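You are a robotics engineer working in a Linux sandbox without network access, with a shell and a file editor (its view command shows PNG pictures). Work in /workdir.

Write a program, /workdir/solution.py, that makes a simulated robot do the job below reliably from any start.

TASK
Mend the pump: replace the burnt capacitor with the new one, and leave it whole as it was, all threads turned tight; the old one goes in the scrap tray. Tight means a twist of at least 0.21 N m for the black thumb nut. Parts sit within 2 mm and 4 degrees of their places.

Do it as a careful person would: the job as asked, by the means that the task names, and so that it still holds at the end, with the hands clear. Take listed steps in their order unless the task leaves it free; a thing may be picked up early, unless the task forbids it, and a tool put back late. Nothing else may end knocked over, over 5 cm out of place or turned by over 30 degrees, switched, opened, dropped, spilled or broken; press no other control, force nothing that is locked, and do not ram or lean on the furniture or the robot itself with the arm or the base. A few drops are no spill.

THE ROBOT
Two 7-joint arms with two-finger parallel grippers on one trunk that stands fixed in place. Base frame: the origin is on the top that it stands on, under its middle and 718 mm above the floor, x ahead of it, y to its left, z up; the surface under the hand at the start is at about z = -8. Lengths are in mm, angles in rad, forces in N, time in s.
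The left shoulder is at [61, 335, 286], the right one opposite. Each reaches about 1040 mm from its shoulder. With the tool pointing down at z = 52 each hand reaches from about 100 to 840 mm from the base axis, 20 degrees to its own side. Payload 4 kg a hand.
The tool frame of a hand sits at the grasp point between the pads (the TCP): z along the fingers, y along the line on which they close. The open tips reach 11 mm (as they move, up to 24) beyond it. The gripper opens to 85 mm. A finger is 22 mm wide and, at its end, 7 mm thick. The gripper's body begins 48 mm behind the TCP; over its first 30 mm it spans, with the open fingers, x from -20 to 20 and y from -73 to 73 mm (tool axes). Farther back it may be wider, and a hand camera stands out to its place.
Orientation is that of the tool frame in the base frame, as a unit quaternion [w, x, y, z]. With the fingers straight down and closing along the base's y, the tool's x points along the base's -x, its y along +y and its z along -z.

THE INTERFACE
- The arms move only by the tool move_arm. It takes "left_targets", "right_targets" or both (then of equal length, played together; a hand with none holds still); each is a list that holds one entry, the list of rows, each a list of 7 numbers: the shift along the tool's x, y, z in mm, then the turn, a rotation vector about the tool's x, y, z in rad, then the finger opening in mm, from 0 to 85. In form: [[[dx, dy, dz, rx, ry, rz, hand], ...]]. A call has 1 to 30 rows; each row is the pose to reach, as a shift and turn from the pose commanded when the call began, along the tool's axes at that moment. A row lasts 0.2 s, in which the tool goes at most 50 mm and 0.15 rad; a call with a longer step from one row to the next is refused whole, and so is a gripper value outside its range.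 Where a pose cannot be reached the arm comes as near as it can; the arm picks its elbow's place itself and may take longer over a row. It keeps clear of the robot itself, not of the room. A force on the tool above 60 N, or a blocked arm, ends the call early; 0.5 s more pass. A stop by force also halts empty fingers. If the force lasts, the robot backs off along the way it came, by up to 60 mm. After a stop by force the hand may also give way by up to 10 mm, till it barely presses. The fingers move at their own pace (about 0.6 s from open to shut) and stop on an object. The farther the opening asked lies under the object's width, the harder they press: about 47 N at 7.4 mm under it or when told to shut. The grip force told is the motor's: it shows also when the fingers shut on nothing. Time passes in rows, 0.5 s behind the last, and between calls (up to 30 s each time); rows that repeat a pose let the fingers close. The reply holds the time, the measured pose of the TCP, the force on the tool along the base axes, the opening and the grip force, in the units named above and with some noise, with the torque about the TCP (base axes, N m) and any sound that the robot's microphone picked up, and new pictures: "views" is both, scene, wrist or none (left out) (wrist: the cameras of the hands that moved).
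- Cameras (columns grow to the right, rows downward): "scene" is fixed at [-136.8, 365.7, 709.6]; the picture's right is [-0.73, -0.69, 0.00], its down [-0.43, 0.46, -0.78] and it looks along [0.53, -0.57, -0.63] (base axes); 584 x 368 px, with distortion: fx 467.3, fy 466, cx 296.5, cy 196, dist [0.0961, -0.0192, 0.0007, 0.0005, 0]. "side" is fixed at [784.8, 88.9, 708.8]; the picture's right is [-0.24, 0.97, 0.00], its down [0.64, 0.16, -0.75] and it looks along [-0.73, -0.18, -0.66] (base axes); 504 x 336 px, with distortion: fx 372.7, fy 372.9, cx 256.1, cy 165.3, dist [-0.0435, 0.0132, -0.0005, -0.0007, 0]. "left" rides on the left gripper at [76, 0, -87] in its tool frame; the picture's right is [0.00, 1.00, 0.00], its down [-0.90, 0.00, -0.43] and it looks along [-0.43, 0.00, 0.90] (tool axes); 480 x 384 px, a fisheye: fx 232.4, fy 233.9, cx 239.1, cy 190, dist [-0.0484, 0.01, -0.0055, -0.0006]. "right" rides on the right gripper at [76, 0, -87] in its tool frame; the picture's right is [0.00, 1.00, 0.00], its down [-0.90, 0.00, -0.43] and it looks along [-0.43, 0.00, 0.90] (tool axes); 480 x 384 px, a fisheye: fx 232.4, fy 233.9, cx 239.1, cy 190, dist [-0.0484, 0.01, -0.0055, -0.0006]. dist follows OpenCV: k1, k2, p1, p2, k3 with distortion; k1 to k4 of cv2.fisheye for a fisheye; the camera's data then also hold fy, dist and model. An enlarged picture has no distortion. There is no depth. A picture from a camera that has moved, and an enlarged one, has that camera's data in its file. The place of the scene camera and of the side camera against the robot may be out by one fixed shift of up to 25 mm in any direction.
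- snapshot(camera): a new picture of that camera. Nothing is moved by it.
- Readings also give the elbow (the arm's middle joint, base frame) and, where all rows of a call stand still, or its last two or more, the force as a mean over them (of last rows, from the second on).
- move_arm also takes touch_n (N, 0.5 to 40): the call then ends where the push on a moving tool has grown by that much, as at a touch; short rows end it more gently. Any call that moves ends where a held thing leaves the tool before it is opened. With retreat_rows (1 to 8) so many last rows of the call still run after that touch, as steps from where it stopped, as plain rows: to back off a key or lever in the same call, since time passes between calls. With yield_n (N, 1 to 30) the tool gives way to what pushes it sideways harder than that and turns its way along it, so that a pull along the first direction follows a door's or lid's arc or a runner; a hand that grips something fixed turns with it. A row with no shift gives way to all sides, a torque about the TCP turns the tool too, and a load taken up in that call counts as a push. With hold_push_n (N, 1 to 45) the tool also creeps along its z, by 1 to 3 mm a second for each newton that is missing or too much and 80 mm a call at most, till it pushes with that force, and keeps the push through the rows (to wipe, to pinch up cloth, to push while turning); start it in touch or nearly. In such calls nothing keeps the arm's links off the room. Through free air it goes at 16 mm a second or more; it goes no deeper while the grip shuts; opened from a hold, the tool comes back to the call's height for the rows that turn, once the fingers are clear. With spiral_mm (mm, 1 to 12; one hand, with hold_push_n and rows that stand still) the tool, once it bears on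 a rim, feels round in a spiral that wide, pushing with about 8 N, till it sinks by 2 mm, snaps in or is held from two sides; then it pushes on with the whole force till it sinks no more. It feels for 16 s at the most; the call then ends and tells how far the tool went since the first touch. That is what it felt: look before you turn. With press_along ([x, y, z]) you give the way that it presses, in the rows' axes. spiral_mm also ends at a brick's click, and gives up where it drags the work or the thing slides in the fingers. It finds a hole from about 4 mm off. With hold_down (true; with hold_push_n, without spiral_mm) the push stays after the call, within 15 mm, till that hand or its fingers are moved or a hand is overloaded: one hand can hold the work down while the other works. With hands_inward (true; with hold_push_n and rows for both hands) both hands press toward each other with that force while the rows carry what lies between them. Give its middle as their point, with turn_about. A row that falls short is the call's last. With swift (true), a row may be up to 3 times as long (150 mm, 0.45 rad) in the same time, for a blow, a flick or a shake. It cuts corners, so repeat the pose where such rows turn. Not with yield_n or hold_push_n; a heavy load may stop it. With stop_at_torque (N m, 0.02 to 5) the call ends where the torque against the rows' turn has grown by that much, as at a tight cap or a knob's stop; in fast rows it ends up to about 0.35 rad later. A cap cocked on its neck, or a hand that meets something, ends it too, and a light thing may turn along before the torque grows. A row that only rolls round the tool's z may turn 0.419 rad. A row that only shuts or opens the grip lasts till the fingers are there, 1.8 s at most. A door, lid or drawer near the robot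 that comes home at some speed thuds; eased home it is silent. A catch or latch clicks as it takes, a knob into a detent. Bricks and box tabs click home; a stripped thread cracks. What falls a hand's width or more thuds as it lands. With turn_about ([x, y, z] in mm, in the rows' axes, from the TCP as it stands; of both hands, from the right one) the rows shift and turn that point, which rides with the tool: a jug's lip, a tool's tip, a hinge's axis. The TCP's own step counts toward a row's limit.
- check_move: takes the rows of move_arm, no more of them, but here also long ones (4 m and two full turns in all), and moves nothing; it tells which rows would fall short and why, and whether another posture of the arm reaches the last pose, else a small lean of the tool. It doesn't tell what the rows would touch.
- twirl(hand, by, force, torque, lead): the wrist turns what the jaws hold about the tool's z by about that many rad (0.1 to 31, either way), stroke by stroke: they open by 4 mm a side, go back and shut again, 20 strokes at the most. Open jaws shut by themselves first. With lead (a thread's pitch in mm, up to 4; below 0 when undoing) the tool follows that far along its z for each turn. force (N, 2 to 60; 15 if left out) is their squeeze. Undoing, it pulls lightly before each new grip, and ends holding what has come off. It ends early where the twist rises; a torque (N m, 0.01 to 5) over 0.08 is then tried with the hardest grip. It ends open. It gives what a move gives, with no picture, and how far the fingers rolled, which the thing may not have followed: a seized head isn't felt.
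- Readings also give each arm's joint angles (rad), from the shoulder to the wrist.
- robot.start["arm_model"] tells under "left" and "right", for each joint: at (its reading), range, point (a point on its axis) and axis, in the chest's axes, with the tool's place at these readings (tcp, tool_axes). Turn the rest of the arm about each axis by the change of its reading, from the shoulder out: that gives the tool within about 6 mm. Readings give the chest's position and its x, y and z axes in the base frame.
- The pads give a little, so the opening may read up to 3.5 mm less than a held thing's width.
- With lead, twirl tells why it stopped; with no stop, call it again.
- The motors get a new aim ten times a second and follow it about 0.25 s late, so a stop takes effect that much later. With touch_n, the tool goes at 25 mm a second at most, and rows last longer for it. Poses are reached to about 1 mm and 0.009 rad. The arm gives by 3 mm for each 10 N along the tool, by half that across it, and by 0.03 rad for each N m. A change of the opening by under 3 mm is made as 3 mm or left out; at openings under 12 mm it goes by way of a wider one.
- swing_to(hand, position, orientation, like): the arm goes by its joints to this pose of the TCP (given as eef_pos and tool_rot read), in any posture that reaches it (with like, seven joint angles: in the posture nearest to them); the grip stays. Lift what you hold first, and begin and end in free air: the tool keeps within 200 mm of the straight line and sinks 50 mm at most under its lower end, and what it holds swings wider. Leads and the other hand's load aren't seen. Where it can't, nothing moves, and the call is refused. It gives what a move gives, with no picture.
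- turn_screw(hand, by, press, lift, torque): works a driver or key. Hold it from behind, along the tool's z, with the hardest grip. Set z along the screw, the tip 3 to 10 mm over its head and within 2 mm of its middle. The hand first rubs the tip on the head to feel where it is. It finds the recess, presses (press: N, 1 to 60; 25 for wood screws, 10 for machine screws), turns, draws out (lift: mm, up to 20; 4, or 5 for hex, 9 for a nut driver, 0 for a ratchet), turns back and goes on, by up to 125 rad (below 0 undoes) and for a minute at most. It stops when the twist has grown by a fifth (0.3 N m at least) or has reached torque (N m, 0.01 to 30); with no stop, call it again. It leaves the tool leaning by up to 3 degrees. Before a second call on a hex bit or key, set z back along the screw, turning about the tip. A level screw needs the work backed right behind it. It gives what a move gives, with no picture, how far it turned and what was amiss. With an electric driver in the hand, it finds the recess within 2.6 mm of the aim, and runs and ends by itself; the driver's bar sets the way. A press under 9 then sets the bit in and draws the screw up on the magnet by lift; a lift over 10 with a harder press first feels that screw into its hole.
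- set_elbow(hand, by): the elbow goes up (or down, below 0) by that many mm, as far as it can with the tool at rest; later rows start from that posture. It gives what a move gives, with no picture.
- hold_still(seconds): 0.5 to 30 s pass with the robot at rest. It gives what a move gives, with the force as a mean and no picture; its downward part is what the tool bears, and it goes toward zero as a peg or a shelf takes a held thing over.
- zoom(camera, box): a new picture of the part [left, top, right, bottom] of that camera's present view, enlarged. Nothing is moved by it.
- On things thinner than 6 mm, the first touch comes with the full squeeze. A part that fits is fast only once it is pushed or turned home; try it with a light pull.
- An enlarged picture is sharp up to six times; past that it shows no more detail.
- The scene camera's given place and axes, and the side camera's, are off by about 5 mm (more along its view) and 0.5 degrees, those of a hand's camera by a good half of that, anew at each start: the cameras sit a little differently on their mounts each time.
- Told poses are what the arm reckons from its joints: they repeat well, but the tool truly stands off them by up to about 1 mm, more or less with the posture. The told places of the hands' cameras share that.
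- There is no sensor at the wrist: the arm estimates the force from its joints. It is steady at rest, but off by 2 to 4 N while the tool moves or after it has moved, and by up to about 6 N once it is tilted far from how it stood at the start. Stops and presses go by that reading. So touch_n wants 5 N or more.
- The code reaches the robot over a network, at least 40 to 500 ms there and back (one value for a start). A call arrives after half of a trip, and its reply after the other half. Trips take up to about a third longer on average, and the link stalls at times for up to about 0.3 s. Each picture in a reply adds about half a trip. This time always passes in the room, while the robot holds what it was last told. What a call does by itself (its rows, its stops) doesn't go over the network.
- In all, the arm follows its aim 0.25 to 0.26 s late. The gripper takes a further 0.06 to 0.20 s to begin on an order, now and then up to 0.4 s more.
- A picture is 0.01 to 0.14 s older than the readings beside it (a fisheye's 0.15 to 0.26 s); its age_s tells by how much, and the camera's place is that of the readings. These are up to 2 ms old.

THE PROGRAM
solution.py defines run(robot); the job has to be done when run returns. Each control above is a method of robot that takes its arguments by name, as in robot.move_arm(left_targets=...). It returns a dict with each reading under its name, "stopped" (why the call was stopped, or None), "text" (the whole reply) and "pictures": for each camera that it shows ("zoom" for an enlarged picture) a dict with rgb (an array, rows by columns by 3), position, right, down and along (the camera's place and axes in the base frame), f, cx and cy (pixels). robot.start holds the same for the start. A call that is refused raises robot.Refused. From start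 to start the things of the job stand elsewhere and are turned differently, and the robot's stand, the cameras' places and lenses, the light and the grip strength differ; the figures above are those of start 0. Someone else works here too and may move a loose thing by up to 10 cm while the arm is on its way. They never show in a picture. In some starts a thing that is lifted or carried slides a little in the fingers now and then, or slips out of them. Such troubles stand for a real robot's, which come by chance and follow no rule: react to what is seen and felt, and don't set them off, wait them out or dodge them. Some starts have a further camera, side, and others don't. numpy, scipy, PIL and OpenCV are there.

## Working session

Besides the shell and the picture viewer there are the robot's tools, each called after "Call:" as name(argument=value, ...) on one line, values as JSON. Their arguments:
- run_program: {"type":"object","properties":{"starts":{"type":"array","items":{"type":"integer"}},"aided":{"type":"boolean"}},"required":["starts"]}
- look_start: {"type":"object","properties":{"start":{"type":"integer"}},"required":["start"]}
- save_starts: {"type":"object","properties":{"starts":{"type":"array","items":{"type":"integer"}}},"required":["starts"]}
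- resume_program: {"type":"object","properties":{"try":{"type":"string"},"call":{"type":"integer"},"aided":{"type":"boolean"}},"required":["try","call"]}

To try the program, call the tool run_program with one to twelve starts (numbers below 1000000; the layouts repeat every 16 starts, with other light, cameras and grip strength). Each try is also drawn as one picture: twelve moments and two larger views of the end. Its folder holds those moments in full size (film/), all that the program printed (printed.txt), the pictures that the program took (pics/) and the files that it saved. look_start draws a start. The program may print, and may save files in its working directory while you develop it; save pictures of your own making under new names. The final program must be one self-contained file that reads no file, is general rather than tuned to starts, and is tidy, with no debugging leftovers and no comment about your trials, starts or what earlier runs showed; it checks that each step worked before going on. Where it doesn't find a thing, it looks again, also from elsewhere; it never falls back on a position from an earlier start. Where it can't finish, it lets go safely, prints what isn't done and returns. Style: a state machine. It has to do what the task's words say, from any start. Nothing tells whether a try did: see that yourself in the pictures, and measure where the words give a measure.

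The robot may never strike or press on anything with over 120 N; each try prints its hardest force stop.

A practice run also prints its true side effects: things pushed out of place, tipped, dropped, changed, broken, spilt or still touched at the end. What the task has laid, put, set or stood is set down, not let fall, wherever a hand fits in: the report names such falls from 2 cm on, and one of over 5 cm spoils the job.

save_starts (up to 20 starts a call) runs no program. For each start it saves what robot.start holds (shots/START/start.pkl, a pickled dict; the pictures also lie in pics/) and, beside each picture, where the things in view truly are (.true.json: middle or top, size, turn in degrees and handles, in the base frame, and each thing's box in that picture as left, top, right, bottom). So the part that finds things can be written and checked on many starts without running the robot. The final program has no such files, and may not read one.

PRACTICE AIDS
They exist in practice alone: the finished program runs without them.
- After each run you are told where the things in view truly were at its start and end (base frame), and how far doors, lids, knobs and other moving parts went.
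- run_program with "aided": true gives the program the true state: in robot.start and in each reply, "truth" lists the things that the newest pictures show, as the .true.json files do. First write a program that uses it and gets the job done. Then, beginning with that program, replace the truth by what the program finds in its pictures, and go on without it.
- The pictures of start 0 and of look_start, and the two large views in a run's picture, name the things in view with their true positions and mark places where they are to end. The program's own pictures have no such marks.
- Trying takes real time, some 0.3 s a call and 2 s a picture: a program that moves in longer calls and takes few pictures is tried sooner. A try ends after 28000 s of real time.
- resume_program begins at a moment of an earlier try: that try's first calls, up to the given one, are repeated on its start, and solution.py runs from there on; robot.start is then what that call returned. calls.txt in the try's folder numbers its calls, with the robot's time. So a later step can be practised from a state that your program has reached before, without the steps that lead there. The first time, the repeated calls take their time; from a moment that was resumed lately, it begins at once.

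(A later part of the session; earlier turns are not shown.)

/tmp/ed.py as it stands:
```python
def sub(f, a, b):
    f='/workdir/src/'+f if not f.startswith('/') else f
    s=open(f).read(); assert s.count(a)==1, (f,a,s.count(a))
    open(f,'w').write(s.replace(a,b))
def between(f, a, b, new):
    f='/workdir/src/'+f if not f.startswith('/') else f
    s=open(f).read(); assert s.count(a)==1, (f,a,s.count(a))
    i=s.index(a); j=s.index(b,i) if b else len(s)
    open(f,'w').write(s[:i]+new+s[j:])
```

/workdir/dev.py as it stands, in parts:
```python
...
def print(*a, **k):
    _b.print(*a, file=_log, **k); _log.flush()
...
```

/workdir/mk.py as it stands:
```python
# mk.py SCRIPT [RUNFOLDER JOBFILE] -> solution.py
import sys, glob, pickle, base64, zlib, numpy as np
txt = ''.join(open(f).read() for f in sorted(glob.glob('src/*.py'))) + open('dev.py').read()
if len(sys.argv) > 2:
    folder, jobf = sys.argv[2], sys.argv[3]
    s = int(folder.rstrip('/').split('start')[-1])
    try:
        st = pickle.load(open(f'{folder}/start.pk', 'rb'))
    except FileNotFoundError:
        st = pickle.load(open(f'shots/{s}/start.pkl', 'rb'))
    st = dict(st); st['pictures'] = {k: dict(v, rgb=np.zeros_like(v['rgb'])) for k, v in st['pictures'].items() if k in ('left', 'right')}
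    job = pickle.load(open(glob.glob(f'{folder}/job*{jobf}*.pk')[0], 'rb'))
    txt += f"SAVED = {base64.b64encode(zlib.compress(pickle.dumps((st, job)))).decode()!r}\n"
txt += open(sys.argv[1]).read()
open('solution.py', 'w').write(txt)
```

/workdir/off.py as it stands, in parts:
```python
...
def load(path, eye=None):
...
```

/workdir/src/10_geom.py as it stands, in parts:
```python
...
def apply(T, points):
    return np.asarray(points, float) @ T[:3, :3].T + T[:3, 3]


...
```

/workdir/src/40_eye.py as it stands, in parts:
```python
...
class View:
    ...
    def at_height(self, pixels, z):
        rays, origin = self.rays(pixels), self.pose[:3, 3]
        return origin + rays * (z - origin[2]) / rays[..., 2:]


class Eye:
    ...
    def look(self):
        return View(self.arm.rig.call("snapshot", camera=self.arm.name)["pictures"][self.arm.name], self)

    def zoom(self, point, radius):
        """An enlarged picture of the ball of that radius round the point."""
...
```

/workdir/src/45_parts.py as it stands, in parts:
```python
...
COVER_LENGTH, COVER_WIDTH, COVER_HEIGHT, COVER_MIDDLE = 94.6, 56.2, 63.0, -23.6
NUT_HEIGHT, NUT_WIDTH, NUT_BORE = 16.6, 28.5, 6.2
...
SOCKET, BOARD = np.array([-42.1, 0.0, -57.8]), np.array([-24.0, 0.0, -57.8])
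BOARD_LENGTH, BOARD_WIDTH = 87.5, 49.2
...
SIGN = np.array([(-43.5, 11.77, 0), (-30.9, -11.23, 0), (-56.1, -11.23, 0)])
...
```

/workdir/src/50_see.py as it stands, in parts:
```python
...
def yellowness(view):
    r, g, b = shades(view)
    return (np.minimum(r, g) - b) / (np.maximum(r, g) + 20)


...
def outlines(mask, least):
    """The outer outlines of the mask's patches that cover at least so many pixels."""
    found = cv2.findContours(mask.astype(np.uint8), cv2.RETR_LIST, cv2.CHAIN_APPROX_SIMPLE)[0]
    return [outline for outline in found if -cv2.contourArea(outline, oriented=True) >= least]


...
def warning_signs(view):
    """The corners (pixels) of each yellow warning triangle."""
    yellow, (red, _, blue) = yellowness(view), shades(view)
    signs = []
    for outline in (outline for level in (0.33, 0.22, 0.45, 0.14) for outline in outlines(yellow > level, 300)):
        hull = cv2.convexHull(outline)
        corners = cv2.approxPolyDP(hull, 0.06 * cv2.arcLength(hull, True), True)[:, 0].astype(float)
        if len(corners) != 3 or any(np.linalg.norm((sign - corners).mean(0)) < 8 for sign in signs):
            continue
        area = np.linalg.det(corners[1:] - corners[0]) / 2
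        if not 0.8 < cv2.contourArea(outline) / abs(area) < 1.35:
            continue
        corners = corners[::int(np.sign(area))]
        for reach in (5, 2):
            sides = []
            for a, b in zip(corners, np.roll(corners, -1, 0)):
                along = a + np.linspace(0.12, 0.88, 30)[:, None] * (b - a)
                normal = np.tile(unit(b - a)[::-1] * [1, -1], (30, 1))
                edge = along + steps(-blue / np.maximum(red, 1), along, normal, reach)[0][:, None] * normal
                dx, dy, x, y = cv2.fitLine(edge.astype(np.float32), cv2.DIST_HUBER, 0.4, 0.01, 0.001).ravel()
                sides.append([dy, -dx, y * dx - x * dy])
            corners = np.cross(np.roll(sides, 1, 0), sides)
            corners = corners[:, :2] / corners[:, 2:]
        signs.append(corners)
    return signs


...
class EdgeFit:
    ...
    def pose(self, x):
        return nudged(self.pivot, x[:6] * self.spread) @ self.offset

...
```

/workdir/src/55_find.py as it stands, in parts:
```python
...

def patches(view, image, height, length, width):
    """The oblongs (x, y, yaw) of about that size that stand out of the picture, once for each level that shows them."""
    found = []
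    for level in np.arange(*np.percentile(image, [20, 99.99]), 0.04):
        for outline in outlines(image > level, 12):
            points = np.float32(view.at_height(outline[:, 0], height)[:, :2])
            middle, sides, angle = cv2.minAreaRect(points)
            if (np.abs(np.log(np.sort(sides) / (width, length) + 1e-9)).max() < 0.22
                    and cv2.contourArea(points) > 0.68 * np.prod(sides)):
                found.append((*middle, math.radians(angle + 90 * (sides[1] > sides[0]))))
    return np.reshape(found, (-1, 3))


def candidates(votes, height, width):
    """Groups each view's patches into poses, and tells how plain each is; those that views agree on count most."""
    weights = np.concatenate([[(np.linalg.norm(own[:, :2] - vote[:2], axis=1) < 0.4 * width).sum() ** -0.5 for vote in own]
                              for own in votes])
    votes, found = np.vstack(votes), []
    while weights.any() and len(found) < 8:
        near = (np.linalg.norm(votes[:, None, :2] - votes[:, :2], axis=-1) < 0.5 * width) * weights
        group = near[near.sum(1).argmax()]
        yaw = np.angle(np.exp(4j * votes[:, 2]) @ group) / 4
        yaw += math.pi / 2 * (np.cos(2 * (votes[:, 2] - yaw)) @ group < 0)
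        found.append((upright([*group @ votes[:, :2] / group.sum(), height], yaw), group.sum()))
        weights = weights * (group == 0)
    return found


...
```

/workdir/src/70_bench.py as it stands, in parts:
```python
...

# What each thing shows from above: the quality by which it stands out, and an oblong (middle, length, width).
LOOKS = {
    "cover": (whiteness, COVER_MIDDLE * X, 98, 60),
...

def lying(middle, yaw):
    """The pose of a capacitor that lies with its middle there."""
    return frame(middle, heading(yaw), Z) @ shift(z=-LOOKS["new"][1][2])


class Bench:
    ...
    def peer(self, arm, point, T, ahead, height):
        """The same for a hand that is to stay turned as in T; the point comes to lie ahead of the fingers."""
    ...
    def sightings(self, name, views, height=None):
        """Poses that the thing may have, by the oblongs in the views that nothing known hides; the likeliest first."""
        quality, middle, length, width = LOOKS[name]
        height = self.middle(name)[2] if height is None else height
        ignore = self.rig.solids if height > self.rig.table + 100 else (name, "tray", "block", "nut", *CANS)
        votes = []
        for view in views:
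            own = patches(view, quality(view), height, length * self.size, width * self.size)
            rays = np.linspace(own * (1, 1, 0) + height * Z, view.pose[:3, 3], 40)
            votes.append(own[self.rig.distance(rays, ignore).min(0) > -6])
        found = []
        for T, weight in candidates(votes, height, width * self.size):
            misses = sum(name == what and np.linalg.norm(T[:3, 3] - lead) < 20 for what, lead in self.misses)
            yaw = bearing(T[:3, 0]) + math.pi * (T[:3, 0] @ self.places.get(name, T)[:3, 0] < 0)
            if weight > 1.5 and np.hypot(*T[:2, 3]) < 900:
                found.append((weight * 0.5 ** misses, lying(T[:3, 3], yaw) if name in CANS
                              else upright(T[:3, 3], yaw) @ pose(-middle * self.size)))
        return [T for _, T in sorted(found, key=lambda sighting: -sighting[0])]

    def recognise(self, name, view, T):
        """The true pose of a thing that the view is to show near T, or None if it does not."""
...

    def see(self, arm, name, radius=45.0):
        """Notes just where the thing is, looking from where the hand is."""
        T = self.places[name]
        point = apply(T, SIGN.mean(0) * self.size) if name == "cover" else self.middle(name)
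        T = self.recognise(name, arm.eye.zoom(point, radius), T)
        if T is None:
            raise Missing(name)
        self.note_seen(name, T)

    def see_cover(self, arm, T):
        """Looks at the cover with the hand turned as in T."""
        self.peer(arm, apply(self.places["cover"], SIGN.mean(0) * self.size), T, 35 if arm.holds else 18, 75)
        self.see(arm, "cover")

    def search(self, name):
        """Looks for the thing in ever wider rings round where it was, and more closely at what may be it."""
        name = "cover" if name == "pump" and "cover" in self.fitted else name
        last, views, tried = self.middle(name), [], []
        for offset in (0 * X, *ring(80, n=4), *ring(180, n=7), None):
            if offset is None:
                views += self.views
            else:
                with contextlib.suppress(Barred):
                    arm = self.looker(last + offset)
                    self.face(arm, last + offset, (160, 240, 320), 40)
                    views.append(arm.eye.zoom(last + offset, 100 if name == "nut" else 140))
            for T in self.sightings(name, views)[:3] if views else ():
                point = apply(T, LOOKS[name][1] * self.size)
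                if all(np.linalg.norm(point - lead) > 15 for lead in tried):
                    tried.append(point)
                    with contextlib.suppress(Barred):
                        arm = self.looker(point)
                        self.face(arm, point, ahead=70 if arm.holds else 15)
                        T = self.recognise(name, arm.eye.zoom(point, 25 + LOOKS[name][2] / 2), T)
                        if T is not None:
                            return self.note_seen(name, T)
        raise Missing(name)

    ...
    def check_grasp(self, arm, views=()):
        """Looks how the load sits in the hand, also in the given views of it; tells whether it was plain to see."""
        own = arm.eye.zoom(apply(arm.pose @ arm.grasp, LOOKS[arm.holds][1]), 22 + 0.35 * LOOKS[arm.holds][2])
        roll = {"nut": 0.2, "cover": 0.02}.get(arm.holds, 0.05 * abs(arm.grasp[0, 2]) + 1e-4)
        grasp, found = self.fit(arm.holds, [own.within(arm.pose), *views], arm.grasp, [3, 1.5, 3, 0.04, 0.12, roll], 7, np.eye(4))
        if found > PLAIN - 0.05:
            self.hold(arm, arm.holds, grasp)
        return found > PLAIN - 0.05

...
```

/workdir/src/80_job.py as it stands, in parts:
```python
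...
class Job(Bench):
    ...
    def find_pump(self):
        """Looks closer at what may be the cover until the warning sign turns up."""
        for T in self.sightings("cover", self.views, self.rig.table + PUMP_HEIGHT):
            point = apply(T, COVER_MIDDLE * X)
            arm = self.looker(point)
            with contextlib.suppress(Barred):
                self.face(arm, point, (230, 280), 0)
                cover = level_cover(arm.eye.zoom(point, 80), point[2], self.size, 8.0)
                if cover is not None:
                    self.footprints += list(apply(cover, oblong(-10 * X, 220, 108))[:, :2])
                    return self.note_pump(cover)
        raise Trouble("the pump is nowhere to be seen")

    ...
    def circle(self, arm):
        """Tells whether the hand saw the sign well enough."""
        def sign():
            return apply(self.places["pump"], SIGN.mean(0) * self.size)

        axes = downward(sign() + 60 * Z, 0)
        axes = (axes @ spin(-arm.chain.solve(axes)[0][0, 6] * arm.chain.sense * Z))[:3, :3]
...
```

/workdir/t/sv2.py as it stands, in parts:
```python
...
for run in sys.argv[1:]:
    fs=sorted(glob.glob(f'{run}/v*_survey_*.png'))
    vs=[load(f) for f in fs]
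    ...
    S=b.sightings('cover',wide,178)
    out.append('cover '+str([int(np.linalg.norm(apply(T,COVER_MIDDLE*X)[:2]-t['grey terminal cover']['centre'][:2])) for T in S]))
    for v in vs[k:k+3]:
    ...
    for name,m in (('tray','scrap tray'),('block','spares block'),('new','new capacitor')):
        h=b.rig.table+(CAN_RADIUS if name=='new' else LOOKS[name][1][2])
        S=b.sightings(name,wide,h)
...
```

View /workdir/view/a.png

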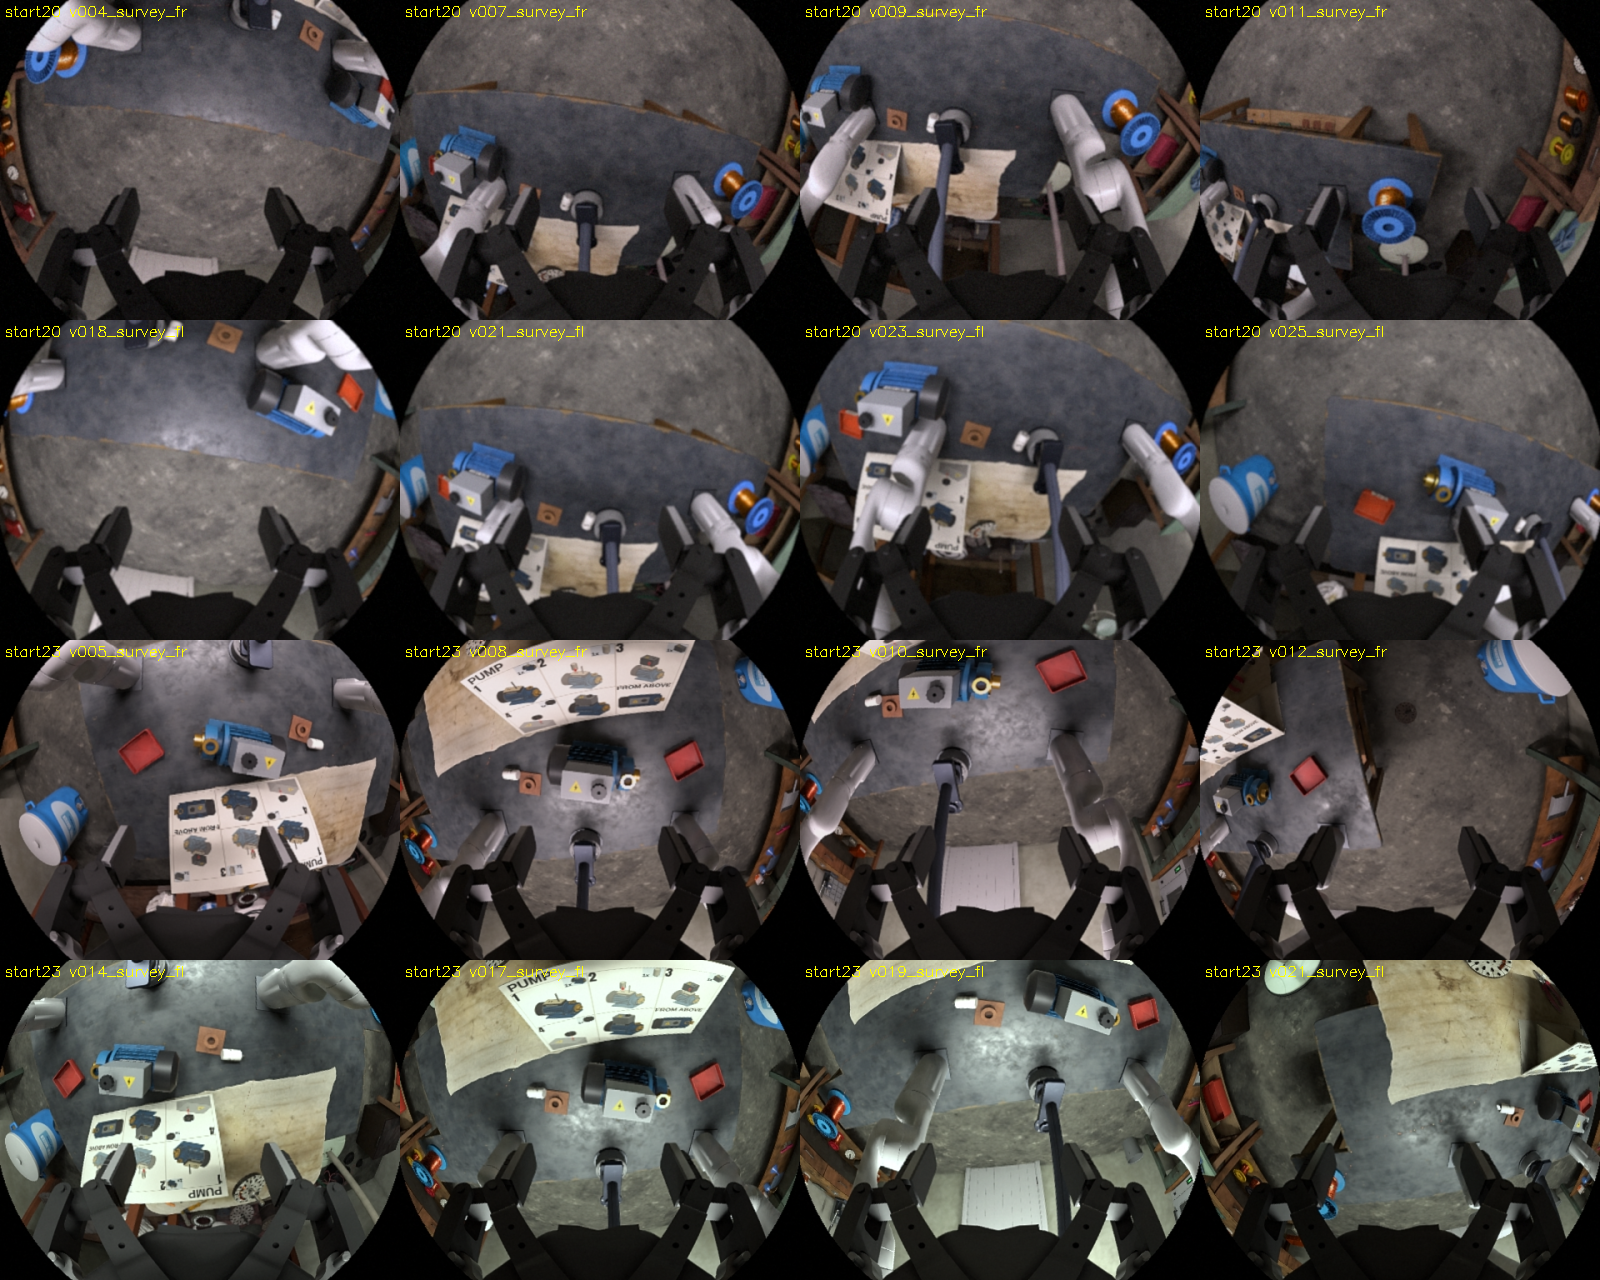

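```bash
cd /workdir; cat > t/sv3.py <<'EOF'
import sys; sys.path.insert(0,'/workdir')
from off import *
def patches2(view, image, height, length, width, fill):
    found = []
    for level in np.arange(*np.percentile(image, [20, 99.99]), 0.04):
        for outline in outlines(image > level, 12):
            points = np.float32(view.at_height(outline[:, 0], height)[:, :2])
            middle, sides, angle = cv2.minAreaRect(points)
            if (np.abs(np.log(np.sort(sides) / (width, length) + 1e-9)).max() < 0.22
                    and abs(cv2.contourArea(points) / np.prod(sides)-fill)<0.16):
                found.append((*middle, math.radians(angle + 90 * (sides[1] > sides[0]))))
    return np.reshape(found, (-1, 3))
for run in sys.argv[1:]:
    fs=sorted(glob.glob(f'{run}/v*_survey_*.png'))
    vs=[load(f) for f in fs]
    k=next((i for i,v in enumerate(vs) if v.bend is None),None)
    wide=vs[:k]
    votes=[patches2(v,2*yellowness(v),178,23,20,0.55) for v in wide]
    print(run[-2:],len(wide),[(T[:2,3].round().tolist(),round(w,1),sum(len(o)>0 and np.linalg.norm(o[:,:2]-T[:2,3],axis=1).min()<30 for o in votes)) for T,w in candidates(votes,178,60)][:5])
EOF
export OMP_NUM_THREADS=1; python3 t/sv3.py runs/013_start* | sed 's/np.float64//g; s/np.int64//g'
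```

```text
16 8 [([279.0, -13.0], (19.6), (8)), ([336.0, -98.0], (2.7), (2)), ([525.0, 604.0], (1.4), (1)), ([341.0, -294.0], (1.0), (1)), ([145.0, -3.0], (1.0), (1))]
17 8 [([221.0, 70.0], (14.9), (7)), ([282.0, -176.0], (2.0), (2)), ([272.0, -129.0], (1.4), (1)), ([55.0, -160.0], (1.0), (1)), ([-11.0, 236.0], (1.0), (1))]
18 8 [([288.0, 16.0], (19.9), (7)), ([329.0, -177.0], (1.4), (1)), ([263.0, -236.0], (1.0), (1)), ([214.0, 278.0], (1.0), (1)), ([145.0, 206.0], (1.0), (1))]
19 8 [([132.0, 29.0], (10.6), (6)), ([120.0, -51.0], (2.2), (1)), ([478.0, 1.0], (2.0), (2)), ([218.0, 274.0], (1.0), (1)), ([176.0, 177.0], (1.0), (1))]
20 8 [([190.0, 346.0], (9.7), (4)), ([-13.0, 299.0], (2.0), (2)), ([230.0, -60.0], (2.0), (2)), ([292.0, 391.0], (1.0), (1)), ([143.0, -137.0], (1.0), (1))]
21 8 [([142.0, -79.0], (8.1), (5)), ([146.0, -40.0], (2.0), (2)), ([185.0, -194.0], (2.0), (2)), ([460.0, 3.0], (2.0), (2)), ([251.0, -296.0], (2.0), (2))]
22 8 [([155.0, 65.0], (12.9), (6)), ([447.0, 56.0], (2.8), (2)), ([463.0, -38.0], (2.0), (2)), ([326.0, -578.0], (2.0), (2)), ([318.0, 465.0], (2.0), (2))]
23 8 [([270.0, 2.0], (21.1), (7)), ([457.0, 80.0], (2.2), (1)), ([353.0, -184.0], (2.0), (2)), ([333.0, 117.0], (2.0), (2)), ([486.0, -6.0], (2.0), (2))]
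24 8 [([127.0, -18.0], (10.7), (6)), ([-3.0, 136.0], (2.0), (2)), ([251.0, -638.0], (1.0), (1)), ([284.0, -82.0], (1.0), (1)), ([-198.0, -4.0], (1.0), (1))]
25 8 [([197.0, -11.0], (12.7), (6)), ([55.0, 139.0], (2.0), (2)), ([224.0, -139.0], (2.0), (1)), ([603.0, 40.0], (1.4), (1)), ([237.0, -197.0], (1.4), (1))]
26 8 [([266.0, 41.0], (24.2), (8)), ([253.0, -25.0], (2.2), (2)), ([645.0, -248.0], (1.4), (1)), ([461.0, -31.0], (1.4), (1)), ([175.0, 273.0], (1.0), (1))]
27 8 [([160.0, -151.0], (13.6), (6)), ([528.0, 214.0], (3.0), (3)), ([457.0, -12.0], (3.0), (3)), ([218.0, 22.0], (2.0), (1)), ([418.0, -132.0], (2.0), (2))]
```

```bash
cd /workdir; cat > /tmp/e.py <<'EOF'
from ed import *
import re
sub('50_see.py','return (np.minimum(r, g) - b) / (np.maximum(r, g) + 20)','return 2 * (np.minimum(r, g) - b) / (np.maximum(r, g) + 20)')
sub('50_see.py','(0.33, 0.22, 0.45, 0.14)','(0.66, 0.44, 0.9, 0.28)')
sub('55_find.py','''def patches(view, image, height, length, width):
    """The oblongs (x, y, yaw) of about that size that stand out of the picture, once for each level that shows them."""
    found = []
''','''# What each thing shows from above: the quality by which a patch of it stands out; that patch's middle, length and
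# width, and how much of that oblong it fills; and the radius that a close look has to take in.
Look = collections.namedtuple("Look", "quality middle length width fill radius")
LOOKS = {
    "cover": Look(yellowness, SIGN.mean(0), 23, 20, 0.55, 50),
    "pump": Look(whiteness, BOARD, BOARD_LENGTH, BOARD_WIDTH, 0.84, 60),
    "nut": Look(darkness, NUT_HEIGHT * Z, NUT_BORE, NUT_BORE, 0.84, 30),
    "new": Look(whiteness, 23 * Z, 52, 30, 0.84, 45),
    "old": Look(brownness, 23 * Z, 52, 30, 0.84, 45),
    "tray": Look(redness, 21 * Z, 102, 92, 0.84, 130),
    "block": Look(brownness, 9 * Z, 66, 66, 0.84, 60),
}


def patches(view, look, height, size):
    """The patches (x, y, yaw) with that look that stand out of the picture, once for each level that shows them."""
    image, found = look.quality(view), []
''')
sub('55_find.py','''np.sort(sides) / (width, length) + 1e-9)).max() < 0.22
                    and cv2.contourArea(points) > 0.68 * np.prod(sides)):''','''np.sort(sides) / (look.width, look.length) / size + 1e-9)).max() < 0.22
                    and abs(cv2.contourArea(points) / np.prod(sides) - look.fill) <= 0.16):''')
between('70_bench.py','\n# What each thing shows','\n\ndef lying','')
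sub('70_bench.py','''        quality, middle, length, width = LOOKS[name]
        height = self.middle(name)[2] if height is None else height
''','''        look, height = LOOKS[name], self.middle(name)[2] if height is None else height
''')
sub('70_bench.py','patches(view, quality(view), height, length * self.size, width * self.size)','patches(view, look, height, self.size)')
sub('70_bench.py','candidates(votes, height, width * self.size)','candidates(votes, height, 0.35 * look.radius)')
sub('70_bench.py','pose(-middle * self.size)','pose(-look.middle * self.size)')
sub('55_find.py','def candidates(votes, height, width):','def candidates(votes, height, radius):')
sub('55_find.py','< 0.4 * width)','< 0.8 * radius)')
sub('55_find.py','< 0.5 * width)','< radius)')
between('70_bench.py','    def see(self','        if T is None:\n            raise Missing','''    def see(self, arm, name):
        """Notes just where the thing is, looking from where the hand is."""
        T = self.recognise(name, arm.eye.zoom(self.middle(name), LOOKS[name].radius), self.places[name])
''')
sub('70_bench.py','self.peer(arm, apply(self.places["cover"], SIGN.mean(0) * self.size), T,','self.peer(arm, self.middle("cover"), T,')
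sub('70_bench.py','arm.eye.zoom(point, 25 + LOOKS[name][2] / 2)','arm.eye.zoom(point, LOOKS[name].radius + 5)')
sub('70_bench.py','22 + 0.35 * LOOKS[arm.holds][2])','LOOKS[arm.holds].radius)')
for f in ('70_bench.py','80_job.py'):
    s=open('src/'+f).read()
    s=re.sub(r'(LOOKS\[[^\]]+\])\[1\]',r'\1.middle',s); s=re.sub(r'(LOOKS\[[^\]]+\])\[3\]',r'\1.width',s)
    s=re.sub(r'(self\.see\(arm, [^,)]+), \d+\)',r'\1)',s)
    open('src/'+f,'w').write(s)
sub('80_job.py','point = apply(T, COVER_MIDDLE * X)','point = apply(T, LOOKS["cover"].middle)')
sub('80_job.py','''        def sign():
            return apply(self.places["pump"], SIGN.mean(0) * self.size)

        axes =''','''        sign = functools.partial(self.middle, "cover")
        axes =''')
EOF
PYTHONPATH=. python3 /tmp/e.py; grep -n "LOOKS\|self.see(" src/70_bench.py src/80_job.py; sed -i 's/apply(T,COVER_MIDDLE\*X)\[:2\]/apply(T,SIGN.mean(0))[:2]/; s/LOOKS\[name\]\[1\]/LOOKS[name].middle/g' t/sv2.py; export OMP_NUM_THREADS=1; python3 t/sv2.py runs/013_start*; python3 t/dry.py 3
```

```text
src/70_bench.py:12:    return frame(middle, heading(yaw), Z) @ shift(z=-LOOKS["new"].middle[2])
src/70_bench.py:34:        return apply(self.places[name], LOOKS[name].middle * self.size)
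src/70_bench.py:114:        look, height = LOOKS[name], self.middle(name)[2] if height is None else height
src/70_bench.py:154:        T = self.recognise(name, arm.eye.zoom(self.middle(name), LOOKS[name].radius), self.places[name])
src/70_bench.py:162:        self.see(arm, "cover")
src/70_bench.py:177:                point = apply(T, LOOKS[name].middle * self.size)
src/70_bench.py:183:                        T = self.recognise(name, arm.eye.zoom(point, LOOKS[name].radius + 5), T)
src/70_bench.py:210:        own = arm.eye.zoom(apply(arm.pose @ arm.grasp, LOOKS[arm.holds].middle), LOOKS[arm.holds].radius)
src/80_job.py:116:            height = self.rig.table + (CAN_RADIUS if name == "new" else LOOKS[name].middle[2])
src/80_job.py:119:                self.footprints += list((self.middle(name) + ring(LOOKS[name].width / 2, n=8))[:, :2])
src/80_job.py:129:            point = apply(T, LOOKS["cover"].middle)
src/80_job.py:283:        self.see(arm, "pump")
src/80_job.py:301:        self.see(arm, "tray")
src/80_job.py:335:        self.see(arm, name)
src/80_job.py:449:        self.see(arm, "pump")
src/80_job.py:472:        self.see(arm, "pump")
src/80_job.py:498:        self.see(arm, "nut")
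runs/013_start16 cover [15, 94] sign [ -0.   1. -24.] tray [3, 421] block [2] new [4, 311, 321]
runs/013_start17 cover [17, 236] sign [  4.   6. -25.] tray [4, 573] block [0] new [6, 307, 330]
runs/013_start18 cover [16] sign [  2.   1. -18.] tray [2] block [1, 309] new [4, 450, 666]
runs/013_start19 cover [19, 61, 349] sign [ 2.  1. -4.] tray [3, 409] block [3] new [0, 432]
runs/013_start20 cover [17, 11] sign [ 7. -2. 18.] tray [5, 449, 1167] block [6, 144] new [9]
runs/013_start21 cover [19, 58, 327] sign [  1.  -3. -19.] tray [6] block [3] new [2, 322]
runs/013_start22 cover [22, 321] sign [ 3. -3. -2.] tray [7, 404, 439] block [3] new [0, 306, 473, 310]
runs/013_start23 cover [20, 212, 216] sign [-3.  4. -8.] tray [8] block [3] new [3, 589, 413, 436]
runs/013_start24 cover [21] sign [-3. -5.  1.] tray [2, 399] block [3, 694] new [2, 344, 790]
runs/013_start25 cover [20, 111] sign [  0.  -0. -18.] tray [4, 436] block [2] new [6, 420, 323, 494]
runs/013_start26 cover [18, 51, 21] sign [  0.  -1. -18.] tray [2, 445, 472] block [0] new [2, 363, 392]
runs/013_start27 cover [20, 237, 304, 384] sign [ 2. -1. -9.] tray [0, 445, 1163] block [2, 482] new [6, 376]
3 1 left {'r': 8, 'l': 8} 274 7s nut [ 273. -103.] cover [303.  -6.] press [-7. 13.] z[-0.3 -0.8 -0.5] meet [410. 134. 211.]
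```

```bash
cd /workdir; python3 mk.py go.py; python3 -c "import ast;ast.parse(open('solution.py').read())"
```

```text
(no output)
```

Call:
run_program(starts=[28,29,30,31,32,33,34,35,36,37,38,40], aided=true)

```text
start 28: the program ran to its end; ended at 466 s after 183 calls; force stops 0; side effects: none; picture: runs/015_start28/film.png
truly, at the start (base frame, mm): blue water pump middle [205.0, -75.0, 94.0], turned -90.0 degrees; grey terminal cover middle [205.0, -63.0, 149.0], turned -90.0 degrees; new capacitor middle [155.0, 151.0, 17.0], turned 155.0 degrees; black thumb nut middle [205.0, -86.0, 190.0], turned 106.0 degrees; scrap tray top [298.0, -288.0, 3.0], turned -52.0 degrees; water pump leaflet middle [469.0, -48.0, 131.0], turned -77.0 degrees; scrap tray middle [298.0, -288.0, 12.0], turned -52.0 degrees; work cloth middle [568.0, 200.0, 0.0], its own corners [[202.0, 521.0, 1.0], [439.0, -259.0, 0.0], [890.0, -88.0, 0.0], [709.0, 626.0, 1.0]], 100% lying open
truly, at the end (base frame, mm): blue water pump middle [205.0, -76.0, 94.0], turned -90.0 degrees; grey terminal cover middle [325.0, -147.0, 30.0], turned -30.0 degrees; new capacitor middle [49.0, 155.0, 14.0], turned 90.0 degrees; black thumb nut middle [54.0, -147.0, 8.0], turned 121.0 degrees; burnt capacitor middle [297.0, -287.0, 18.0], turned 67.0 degrees; scrap tray top [298.0, -288.0, 3.0], turned -52.0 degrees
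truly, parts that move: red side cutters handle turns from 0 (shut) to 38 (open) degrees: -0 at the start, -0 to -0 on the way, -0 at the end; orange side cutters handle turns from 0 (shut) to 38 (open) degrees: -0 at the start, -0 to -0 on the way, -0 at the end
hand_over#148: the capacitor's blades are not to be seen
hand_over#168: the capacitor's blades are not to be seen
relay_new#169: the right hand finds no room there
relay_new#170: the right hand finds no room there
relay_new#171: the right hand finds no room there
relay_new#172: the right hand finds no room there
relay_new#173: the right hand finds no room there
relay_new#174: the right hand finds no room there
END give_up 465.7 left

start 29: the program ran to its end; ended at 1551 s after 659 calls; force stops 0; side effects: none; picture: runs/015_start29/film.png
truly, at the start (base frame, mm): blue water pump middle [234.0, 30.0, 95.0], turned -110.0 degrees; grey terminal cover middle [239.0, 42.0, 150.0], turned -110.0 degrees; new capacitor middle [207.0, 297.0, 13.0], turned 86.0 degrees; black thumb nut middle [231.0, 20.0, 190.0], turned -110.0 degrees; scrap tray top [288.0, -216.0, 3.0], turned -97.0 degrees; water pump leaflet middle [476.0, 34.0, 125.0], turned -84.0 degrees; scrap tray middle [288.0, -216.0, 12.0], turned -97.0 degrees
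truly, at the end (base frame, mm): blue water pump middle [235.0, 29.0, 95.0], turned -110.0 degrees; grey terminal cover middle [240.0, 41.0, 150.0], turned -110.0 degrees; new capacitor middle [246.0, 58.0, 144.0], turned 71.0 degrees; black thumb nut middle [231.0, 19.0, 190.0], turned -20.0 degrees; burnt capacitor middle [289.0, -214.0, 18.0], turned 159.0 degrees; scrap tray top [289.0, -215.0, 3.0], turned -97.0 degrees
truly, parts that move: red side cutters handle turns from 0 (shut) to 38 (open) degrees: -0 at the start, -0 to -0 on the way, -0 at the end; orange side cutters handle turns from 0 (shut) to 38 (open) degrees: 0 at the start, 0 to 0 on the way, 0 at the end
plug_in#233: the new does not go in
plug_in#310: the new does not go in
plug_in#386: the new does not go in
plug_in#463: the new does not go in
plug_in#538: the new does not go in
END finish 1550.4 left

start 30: the program ran to its end; ended at 987 s after 274 calls; force stops 0; side effects: none; picture: runs/015_start30/film.png
truly, at the start (base frame, mm): blue water pump middle [225.0, -174.0, 94.0], turned -74.0 degrees; grey terminal cover middle [221.0, -161.0, 150.0], turned -74.0 degrees; new capacitor middle [340.0, 173.0, 12.0], turned 49.0 degrees; black thumb nut middle [228.0, -184.0, 190.0], turned -74.0 degrees; scrap tray top [226.0, -419.0, 1.0], turned -73.0 degrees; water pump leaflet middle [456.0, -208.0, 130.0], turned -95.0 degrees; work cloth middle [628.0, -4.0, -3.0], its own corners [[382.0, 416.0, -1.0], [362.0, -399.0, -3.0], [843.0, -378.0, -3.0], [897.0, 356.0, -2.0]], 100% lying open; spares block middle [235.0, 27.0, 7.0], turned -92.0 degrees; red side cutters middle [665.0, -193.0, 6.0], turned 40.0 degrees; ball bearing middle [756.0, 60.0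, 60.0], turned -95.0 degrees; scrap tray middle [226.0, -419.0, 11.0], turned -73.0 degrees
truly, at the end (base frame, mm): blue water pump middle [225.0, -175.0, 94.0], turned -74.0 degrees; grey terminal cover middle [221.0, -163.0, 150.0], turned -74.0 degrees; new capacitor middle [218.0, -144.0, 148.0], turned -74.0 degrees; black thumb nut middle [228.0, -185.0, 190.0], turned -76.0 degrees; burnt capacitor middle [222.0, -422.0, 16.0], turned 136.0 degrees; scrap tray top [226.0, -419.0, 1.0], turned -73.0 degrees
truly, parts that move: red side cutters handle turns from 0 (shut) to 38 (open) degrees: -0 at the start, -0 to -0 on the way, -0 at the end; orange side cutters handle turns from 0 (shut) to 38 (open) degrees: 0 at the start, 0 to 0 on the way, 0 at the end
fit_cover#217: the cover does not sit on the pump
END finish 986.9 left

start 31: the program ran to its end; ended at 1109 s after 352 calls; force stops 0; side effects: none; picture: runs/015_start31/film.png
truly, at the start (base frame, mm): blue water pump middle [264.0, -66.0, 90.0], turned -79.0 degrees; grey terminal cover middle [261.0, -54.0, 143.0], turned -79.0 degrees; new capacitor middle [244.0, 141.0, 13.0], turned -99.0 degrees; black thumb nut middle [266.0, -76.0, 182.0], turned 168.0 degrees; scrap tray top [283.0, -257.0, 3.0], turned -73.0 degrees; water pump leaflet middle [462.0, -7.0, 123.0], turned -78.0 degrees; spares block middle [183.0, 185.0, 9.0], turned -47.0 degrees; scrap tray middle [283.0, -257.0, 12.0], turned -73.0 degrees
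truly, at the end (base frame, mm): blue water pump middle [264.0, -66.0, 90.0], turned -79.0 degrees; grey terminal cover middle [261.0, -55.0, 143.0], turned -79.0 degrees; new capacitor middle [259.0, -37.0, 142.0], turned -79.0 degrees; black thumb nut middle [266.0, -76.0, 181.0], turned 4.0 degrees; burnt capacitor middle [282.0, -253.0, 17.0], turned 18.0 degrees; scrap tray top [283.0, -257.0, 3.0], turned -73.0 degrees
truly, parts that move: red side cutters handle turns from 0 (shut) to 38 (open) degrees: -0 at the start, -0 to -0 on the way, -0 at the end; orange side cutters handle turns from 0 (shut) to 38 (open) degrees: -0 at the start, -0 to -0 on the way, -0 at the end
plug_in#240: the new does not go in
END finish 1108.3 right

start 32: the program ran to its end; ended at 878 s after 261 calls; force stops 0; side effects: none; picture: runs/015_start32/film.png
truly, at the start (base frame, mm): blue water pump middle [286.0, -41.0, 83.0], turned -76.0 degrees; grey terminal cover middle [283.0, -29.0, 136.0], turned -76.0 degrees; new capacitor middle [275.0, 95.0, 6.0], turned -91.0 degrees; black thumb nut middle [288.0, -51.0, 176.0], turned -62.0 degrees; scrap tray top [355.0, -207.0, -4.0], turned -81.0 degrees; scrap tray middle [355.0, -207.0, 5.0], turned -81.0 degrees; water pump leaflet middle [505.0, -14.0, 118.0], turned -79.0 degrees; spares block middle [243.0, 149.0, 2.0], turned -90.0 degrees
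truly, at the end (base frame, mm): blue water pump middle [287.0, -41.0, 83.0], turned -76.0 degrees; grey terminal cover middle [284.0, -29.0, 136.0], turned -76.0 degrees; new capacitor middle [280.0, -13.0, 130.0], turned -76.0 degrees; black thumb nut middle [289.0, -51.0, 174.0], turned -61.0 degrees; burnt capacitor middle [355.0, -205.0, 10.0], turned 11.0 degrees; scrap tray top [355.0, -207.0, -4.0], turned -81.0 degrees
truly, parts that move: red side cutters handle turns from 0 (shut) to 38 (open) degrees: -0 at the start, -0 to -0 on the way, -0 at the end; orange side cutters handle turns from 0 (shut) to 38 (open) degrees: 0 at the start, 0 to 0 on the way, 0 at the end
END finish 878.3 right

start 33: the program ran to its end; ended at 1222 s after 639 calls; force stops 0; side effects: pump capacitor is still touched; picture: runs/015_start33/film.png
truly, at the start (base frame, mm): blue water pump middle [223.0, 41.0, 86.0], turned -84.0 degrees; grey terminal cover middle [222.0, 53.0, 138.0], turned -84.0 degrees; new capacitor middle [220.0, 168.0, 9.0], turned -69.0 degrees; black thumb nut middle [224.0, 31.0, 177.0], turned -61.0 degrees; scrap tray top [247.0, -156.0, -1.0], turned -52.0 degrees; water pump leaflet middle [461.0, 74.0, 121.0], turned -81.0 degrees; scrap tray middle [247.0, -156.0, 7.0], turned -52.0 degrees; spares block middle [206.0, 248.0, 5.0], turned -54.0 degrees
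truly, at the end (base frame, mm): blue water pump middle [223.0, 40.0, 86.0], turned -84.0 degrees; grey terminal cover middle [104.0, 91.0, 25.0], turned 30.0 degrees; new capacitor middle [219.0, 68.0, 172.0], turned 75.0 degrees; black thumb nut middle [76.0, 151.0, 3.0], turned 0.0 degrees; burnt capacitor middle [247.0, -156.0, 13.0], turned 39.0 degrees; scrap tray top [247.0, -156.0, -1.0], turned -52.0 degrees; water pump leaflet middle [461.0, 74.0, 121.0], turned -81.0 degrees; spares block middle [206.0, 248.0, 5.0], turned -54.0 degrees; scrap tray middle [247.0, -156.0, 7.0], turned -52.0 degrees
truly, parts that move: red side cutters handle turns from 0 (shut) to 38 (open) degrees: -0 at the start, -0 to -0 on the way, -0 at the end; orange side cutters handle turns from 0 (shut) to 38 (open) degrees: 0 at the start, 0 to 0 on the way, 0 at the end
plug_in#258: the new does not go in
plug_in#335: the new does not go in
plug_in#411: the new does not go in
plug_in#486: the new does not go in
plug_in#561: the new does not go in
plug_in#635: the new does not go in
END give_up 1220.0 right

start 34: the program ran to its end; ended at 830 s after 246 calls; force stops 0; side effects: none; picture: runs/015_start34/film.png
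truly, at the start (base frame, mm): blue water pump middle [292.0, -14.0, 90.0], turned -86.0 degrees; grey terminal cover middle [291.0, -2.0, 144.0], turned -86.0 degrees; new capacitor middle [265.0, 233.0, 11.0], turned 117.0 degrees; black thumb nut middle [292.0, -24.0, 183.0], turned 109.0 degrees; scrap tray top [191.0, -277.0, 1.0], turned -100.0 degrees; water pump leaflet middle [467.0, -90.0, 125.0], turned -103.0 degrees; scrap tray middle [191.0, -277.0, 11.0], turned -100.0 degrees
truly, at the end (base frame, mm): blue water pump middle [292.0, -14.0, 90.0], turned -86.0 degrees; grey terminal cover middle [291.0, -2.0, 144.0], turned -86.0 degrees; new capacitor middle [290.0, 15.0, 138.0], turned -86.0 degrees; black thumb nut middle [292.0, -25.0, 183.0], turned -121.0 degrees; scrap tray top [191.0, -277.0, 1.0], turned -100.0 degrees
truly, parts that move: red side cutters handle turns from 0 (shut) to 38 (open) degrees: -0 at the start, -0 to -0 on the way, -0 at the end; orange side cutters handle turns from 0 (shut) to 38 (open) degrees: 0 at the start, 0 to 0 on the way, 0 at the end
END finish 829.8 left

start 35: the program ran to its end; ended at 811 s after 255 calls; force stops 0; side effects: none; picture: runs/015_start35/film.png
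truly, at the start (base frame, mm): blue water pump middle [125.0, -3.0, 89.0], turned -104.0 degrees; grey terminal cover middle [128.0, 10.0, 145.0], turned -104.0 degrees; new capacitor middle [282.0, 221.0, 11.0], turned 134.0 degrees; black thumb nut middle [123.0, -13.0, 185.0], turned 63.0 degrees; scrap tray top [183.0, -240.0, -2.0], turned -73.0 degrees; water pump leaflet middle [468.0, -89.0, 117.0], turned -102.0 degrees; spares block middle [263.0, 165.0, 4.0], turned -92.0 degrees
truly, at the end (base frame, mm): blue water pump middle [125.0, -3.0, 89.0], turned -104.0 degrees; grey terminal cover middle [128.0, 9.0, 145.0], turned -103.0 degrees; new capacitor middle [133.0, 26.0, 138.0], turned 77.0 degrees; black thumb nut middle [123.0, -14.0, 185.0], turned 64.0 degrees; burnt capacitor middle [185.0, -241.0, 12.0], turned 168.0 degrees; scrap tray top [183.0, -240.0, -2.0], turned -73.0 degrees
truly, parts that move: red side cutters handle turns from 0 (shut) to 38 (open) degrees: -0 at the start, -0 to -0 on the way, -0 at the end; orange side cutters handle turns from 0 (shut) to 38 (open) degrees: 0 at the start, 0 to 0 on the way, 0 at the end
END finish 810.6 left

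start 36: the program ran to its end; ended at 172 s after 98 calls; force stops 0; side effects: none; picture: runs/015_start36/film.png
truly, at the start (base frame, mm): blue water pump middle [204.0, 372.0, 95.0], turned 72.0 degrees; grey terminal cover middle [199.0, 359.0, 156.0], turned 72.0 degrees; new capacitor middle [16.0, 66.0, 6.0], turned 69.0 degrees; black thumb nut middle [207.0, 384.0, 200.0], turned 72.0 degrees; scrap tray top [118.0, 634.0, -6.0], turned 63.0 degrees
truly, at the end (base frame, mm): blue water pump middle [204.0, 372.0, 95.0], turned 72.0 degrees; grey terminal cover middle [199.0, 359.0, 156.0], turned 72.0 degrees; new capacitor middle [16.0, 66.0, 6.0], turned 69.0 degrees; black thumb nut middle [207.0, 384.0, 200.0], turned 72.0 degrees; scrap tray top [118.0, 634.0, -6.0], turned 63.0 degrees
measure#38: the right arm stopped on its way: out of reach
measure#46: the right arm stopped on its way: out of reach
measure#54: the left arm has no free way
measure#62: the left arm has no free way
measure#70: the left arm has no free way
measure#78: the left arm has no free way
END give_up 172.4 left

start 37: the program ran to its end; ended at 880 s after 262 calls; force stops 0; side effects: none; picture: runs/015_start37/film.png
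truly, at the start (base frame, mm): blue water pump middle [153.0, -109.0, 86.0], turned -68.0 degrees; grey terminal cover middle [148.0, -98.0, 141.0], turned -68.0 degrees; new capacitor middle [307.0, 75.0, 6.0], turned -143.0 degrees; black thumb nut middle [157.0, -119.0, 183.0], turned -100.0 degrees; scrap tray top [303.0, -297.0, -5.0], turned -81.0 degrees; water pump leaflet middle [474.0, -90.0, 115.0], turned -85.0 degrees
truly, at the end (base frame, mm): blue water pump middle [153.0, -109.0, 86.0], turned -68.0 degrees; grey terminal cover middle [148.0, -97.0, 141.0], turned -68.0 degrees; new capacitor middle [141.0, -81.0, 135.0], turned -68.0 degrees; black thumb nut middle [157.0, -119.0, 181.0], turned 51.0 degrees; burnt capacitor middle [304.0, -300.0, 10.0], turned -171.0 degrees; scrap tray top [303.0, -297.0, -5.0], turned -81.0 degrees
truly, parts that move: red side cutters handle turns from 0 (shut) to 38 (open) degrees: -0 at the start, -0 to -0 on the way, -0 at the end; orange side cutters handle turns from 0 (shut) to 38 (open) degrees: 0 at the start, 0 to 0 on the way, 0 at the end
END finish 879.6 right

start 38: the program ran to its end; ended at 1395 s after 630 calls; force stops 0; side effects: none; picture: runs/015_start38/film.png
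truly, at the start (base frame, mm): blue water pump middle [149.0, 31.0, 91.0], turned -105.0 degrees; grey terminal cover middle [152.0, 43.0, 149.0], turned -105.0 degrees; new capacitor middle [373.0, 149.0, 8.0], turned 145.0 degrees; black thumb nut middle [146.0, 20.0, 190.0], turned -10.0 degrees; scrap tray top [243.0, -222.0, -4.0], turned -73.0 degrees; water pump leaflet middle [453.0, -42.0, 122.0], turned -100.0 degrees; scrap tray middle [243.0, -222.0, 5.0], turned -73.0 degrees; spares block middle [277.0, 188.0, 3.0], turned -112.0 degrees
truly, at the end (base frame, mm): blue water pump middle [150.0, 28.0, 91.0], turned -105.0 degrees; grey terminal cover middle [153.0, 41.0, 148.0], turned -106.0 degrees; new capacitor middle [157.0, 59.0, 147.0], turned 75.0 degrees; black thumb nut middle [147.0, 17.0, 189.0], turned -167.0 degrees; burnt capacitor middle [247.0, -225.0, 12.0], turned -134.0 degrees; scrap tray top [243.0, -222.0, -4.0], turned -73.0 degrees
truly, parts that move: red side cutters handle turns from 0 (shut) to 38 (open) degrees: -0 at the start, -0 to -0 on the way, -0 at the end; orange side cutters handle turns from 0 (shut) to 38 (open) degrees: 0 at the start, 0 to 0 on the way, 0 at the end
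plug_in#252: the new does not go in
plug_in#322: the new does not go in
plug_in#394: the new does not go in
plug_in#470: the new does not go in
plug_in#544: the new does not go in
END finish 1395.3 right

start 40: the program ran to its end; ended at 872 s after 316 calls; force stops 0; side effects: none; picture: runs/015_start40/film.png
truly, at the start (base frame, mm): blue water pump middle [131.0, 16.0, 97.0], turned 87.0 degrees; grey terminal cover middle [130.0, 3.0, 155.0], turned 87.0 degrees; new capacitor middle [-9.0, -88.0, 14.0], turned -93.0 degrees; black thumb nut middle [132.0, 28.0, 196.0], turned -95.0 degrees; scrap tray top [15.0, 203.0, 2.0], turned 90.0 degrees
truly, at the end (base frame, mm): blue water pump middle [131.0, 17.0, 97.0], turned 87.0 degrees; grey terminal cover middle [130.0, 3.0, 154.0], turned 87.0 degrees; new capacitor middle [127.0, -14.0, 152.0], turned -93.0 degrees; black thumb nut middle [132.0, 28.0, 195.0], turned -83.0 degrees; burnt capacitor middle [14.0, 193.0, 18.0], turned -64.0 degrees; scrap tray top [15.0, 203.0, 2.0], turned 90.0 degrees
fit_cover#247: the cover meets something on its way down
tighten#298: the nut is not down on the cover
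END finish 872.0 left
```

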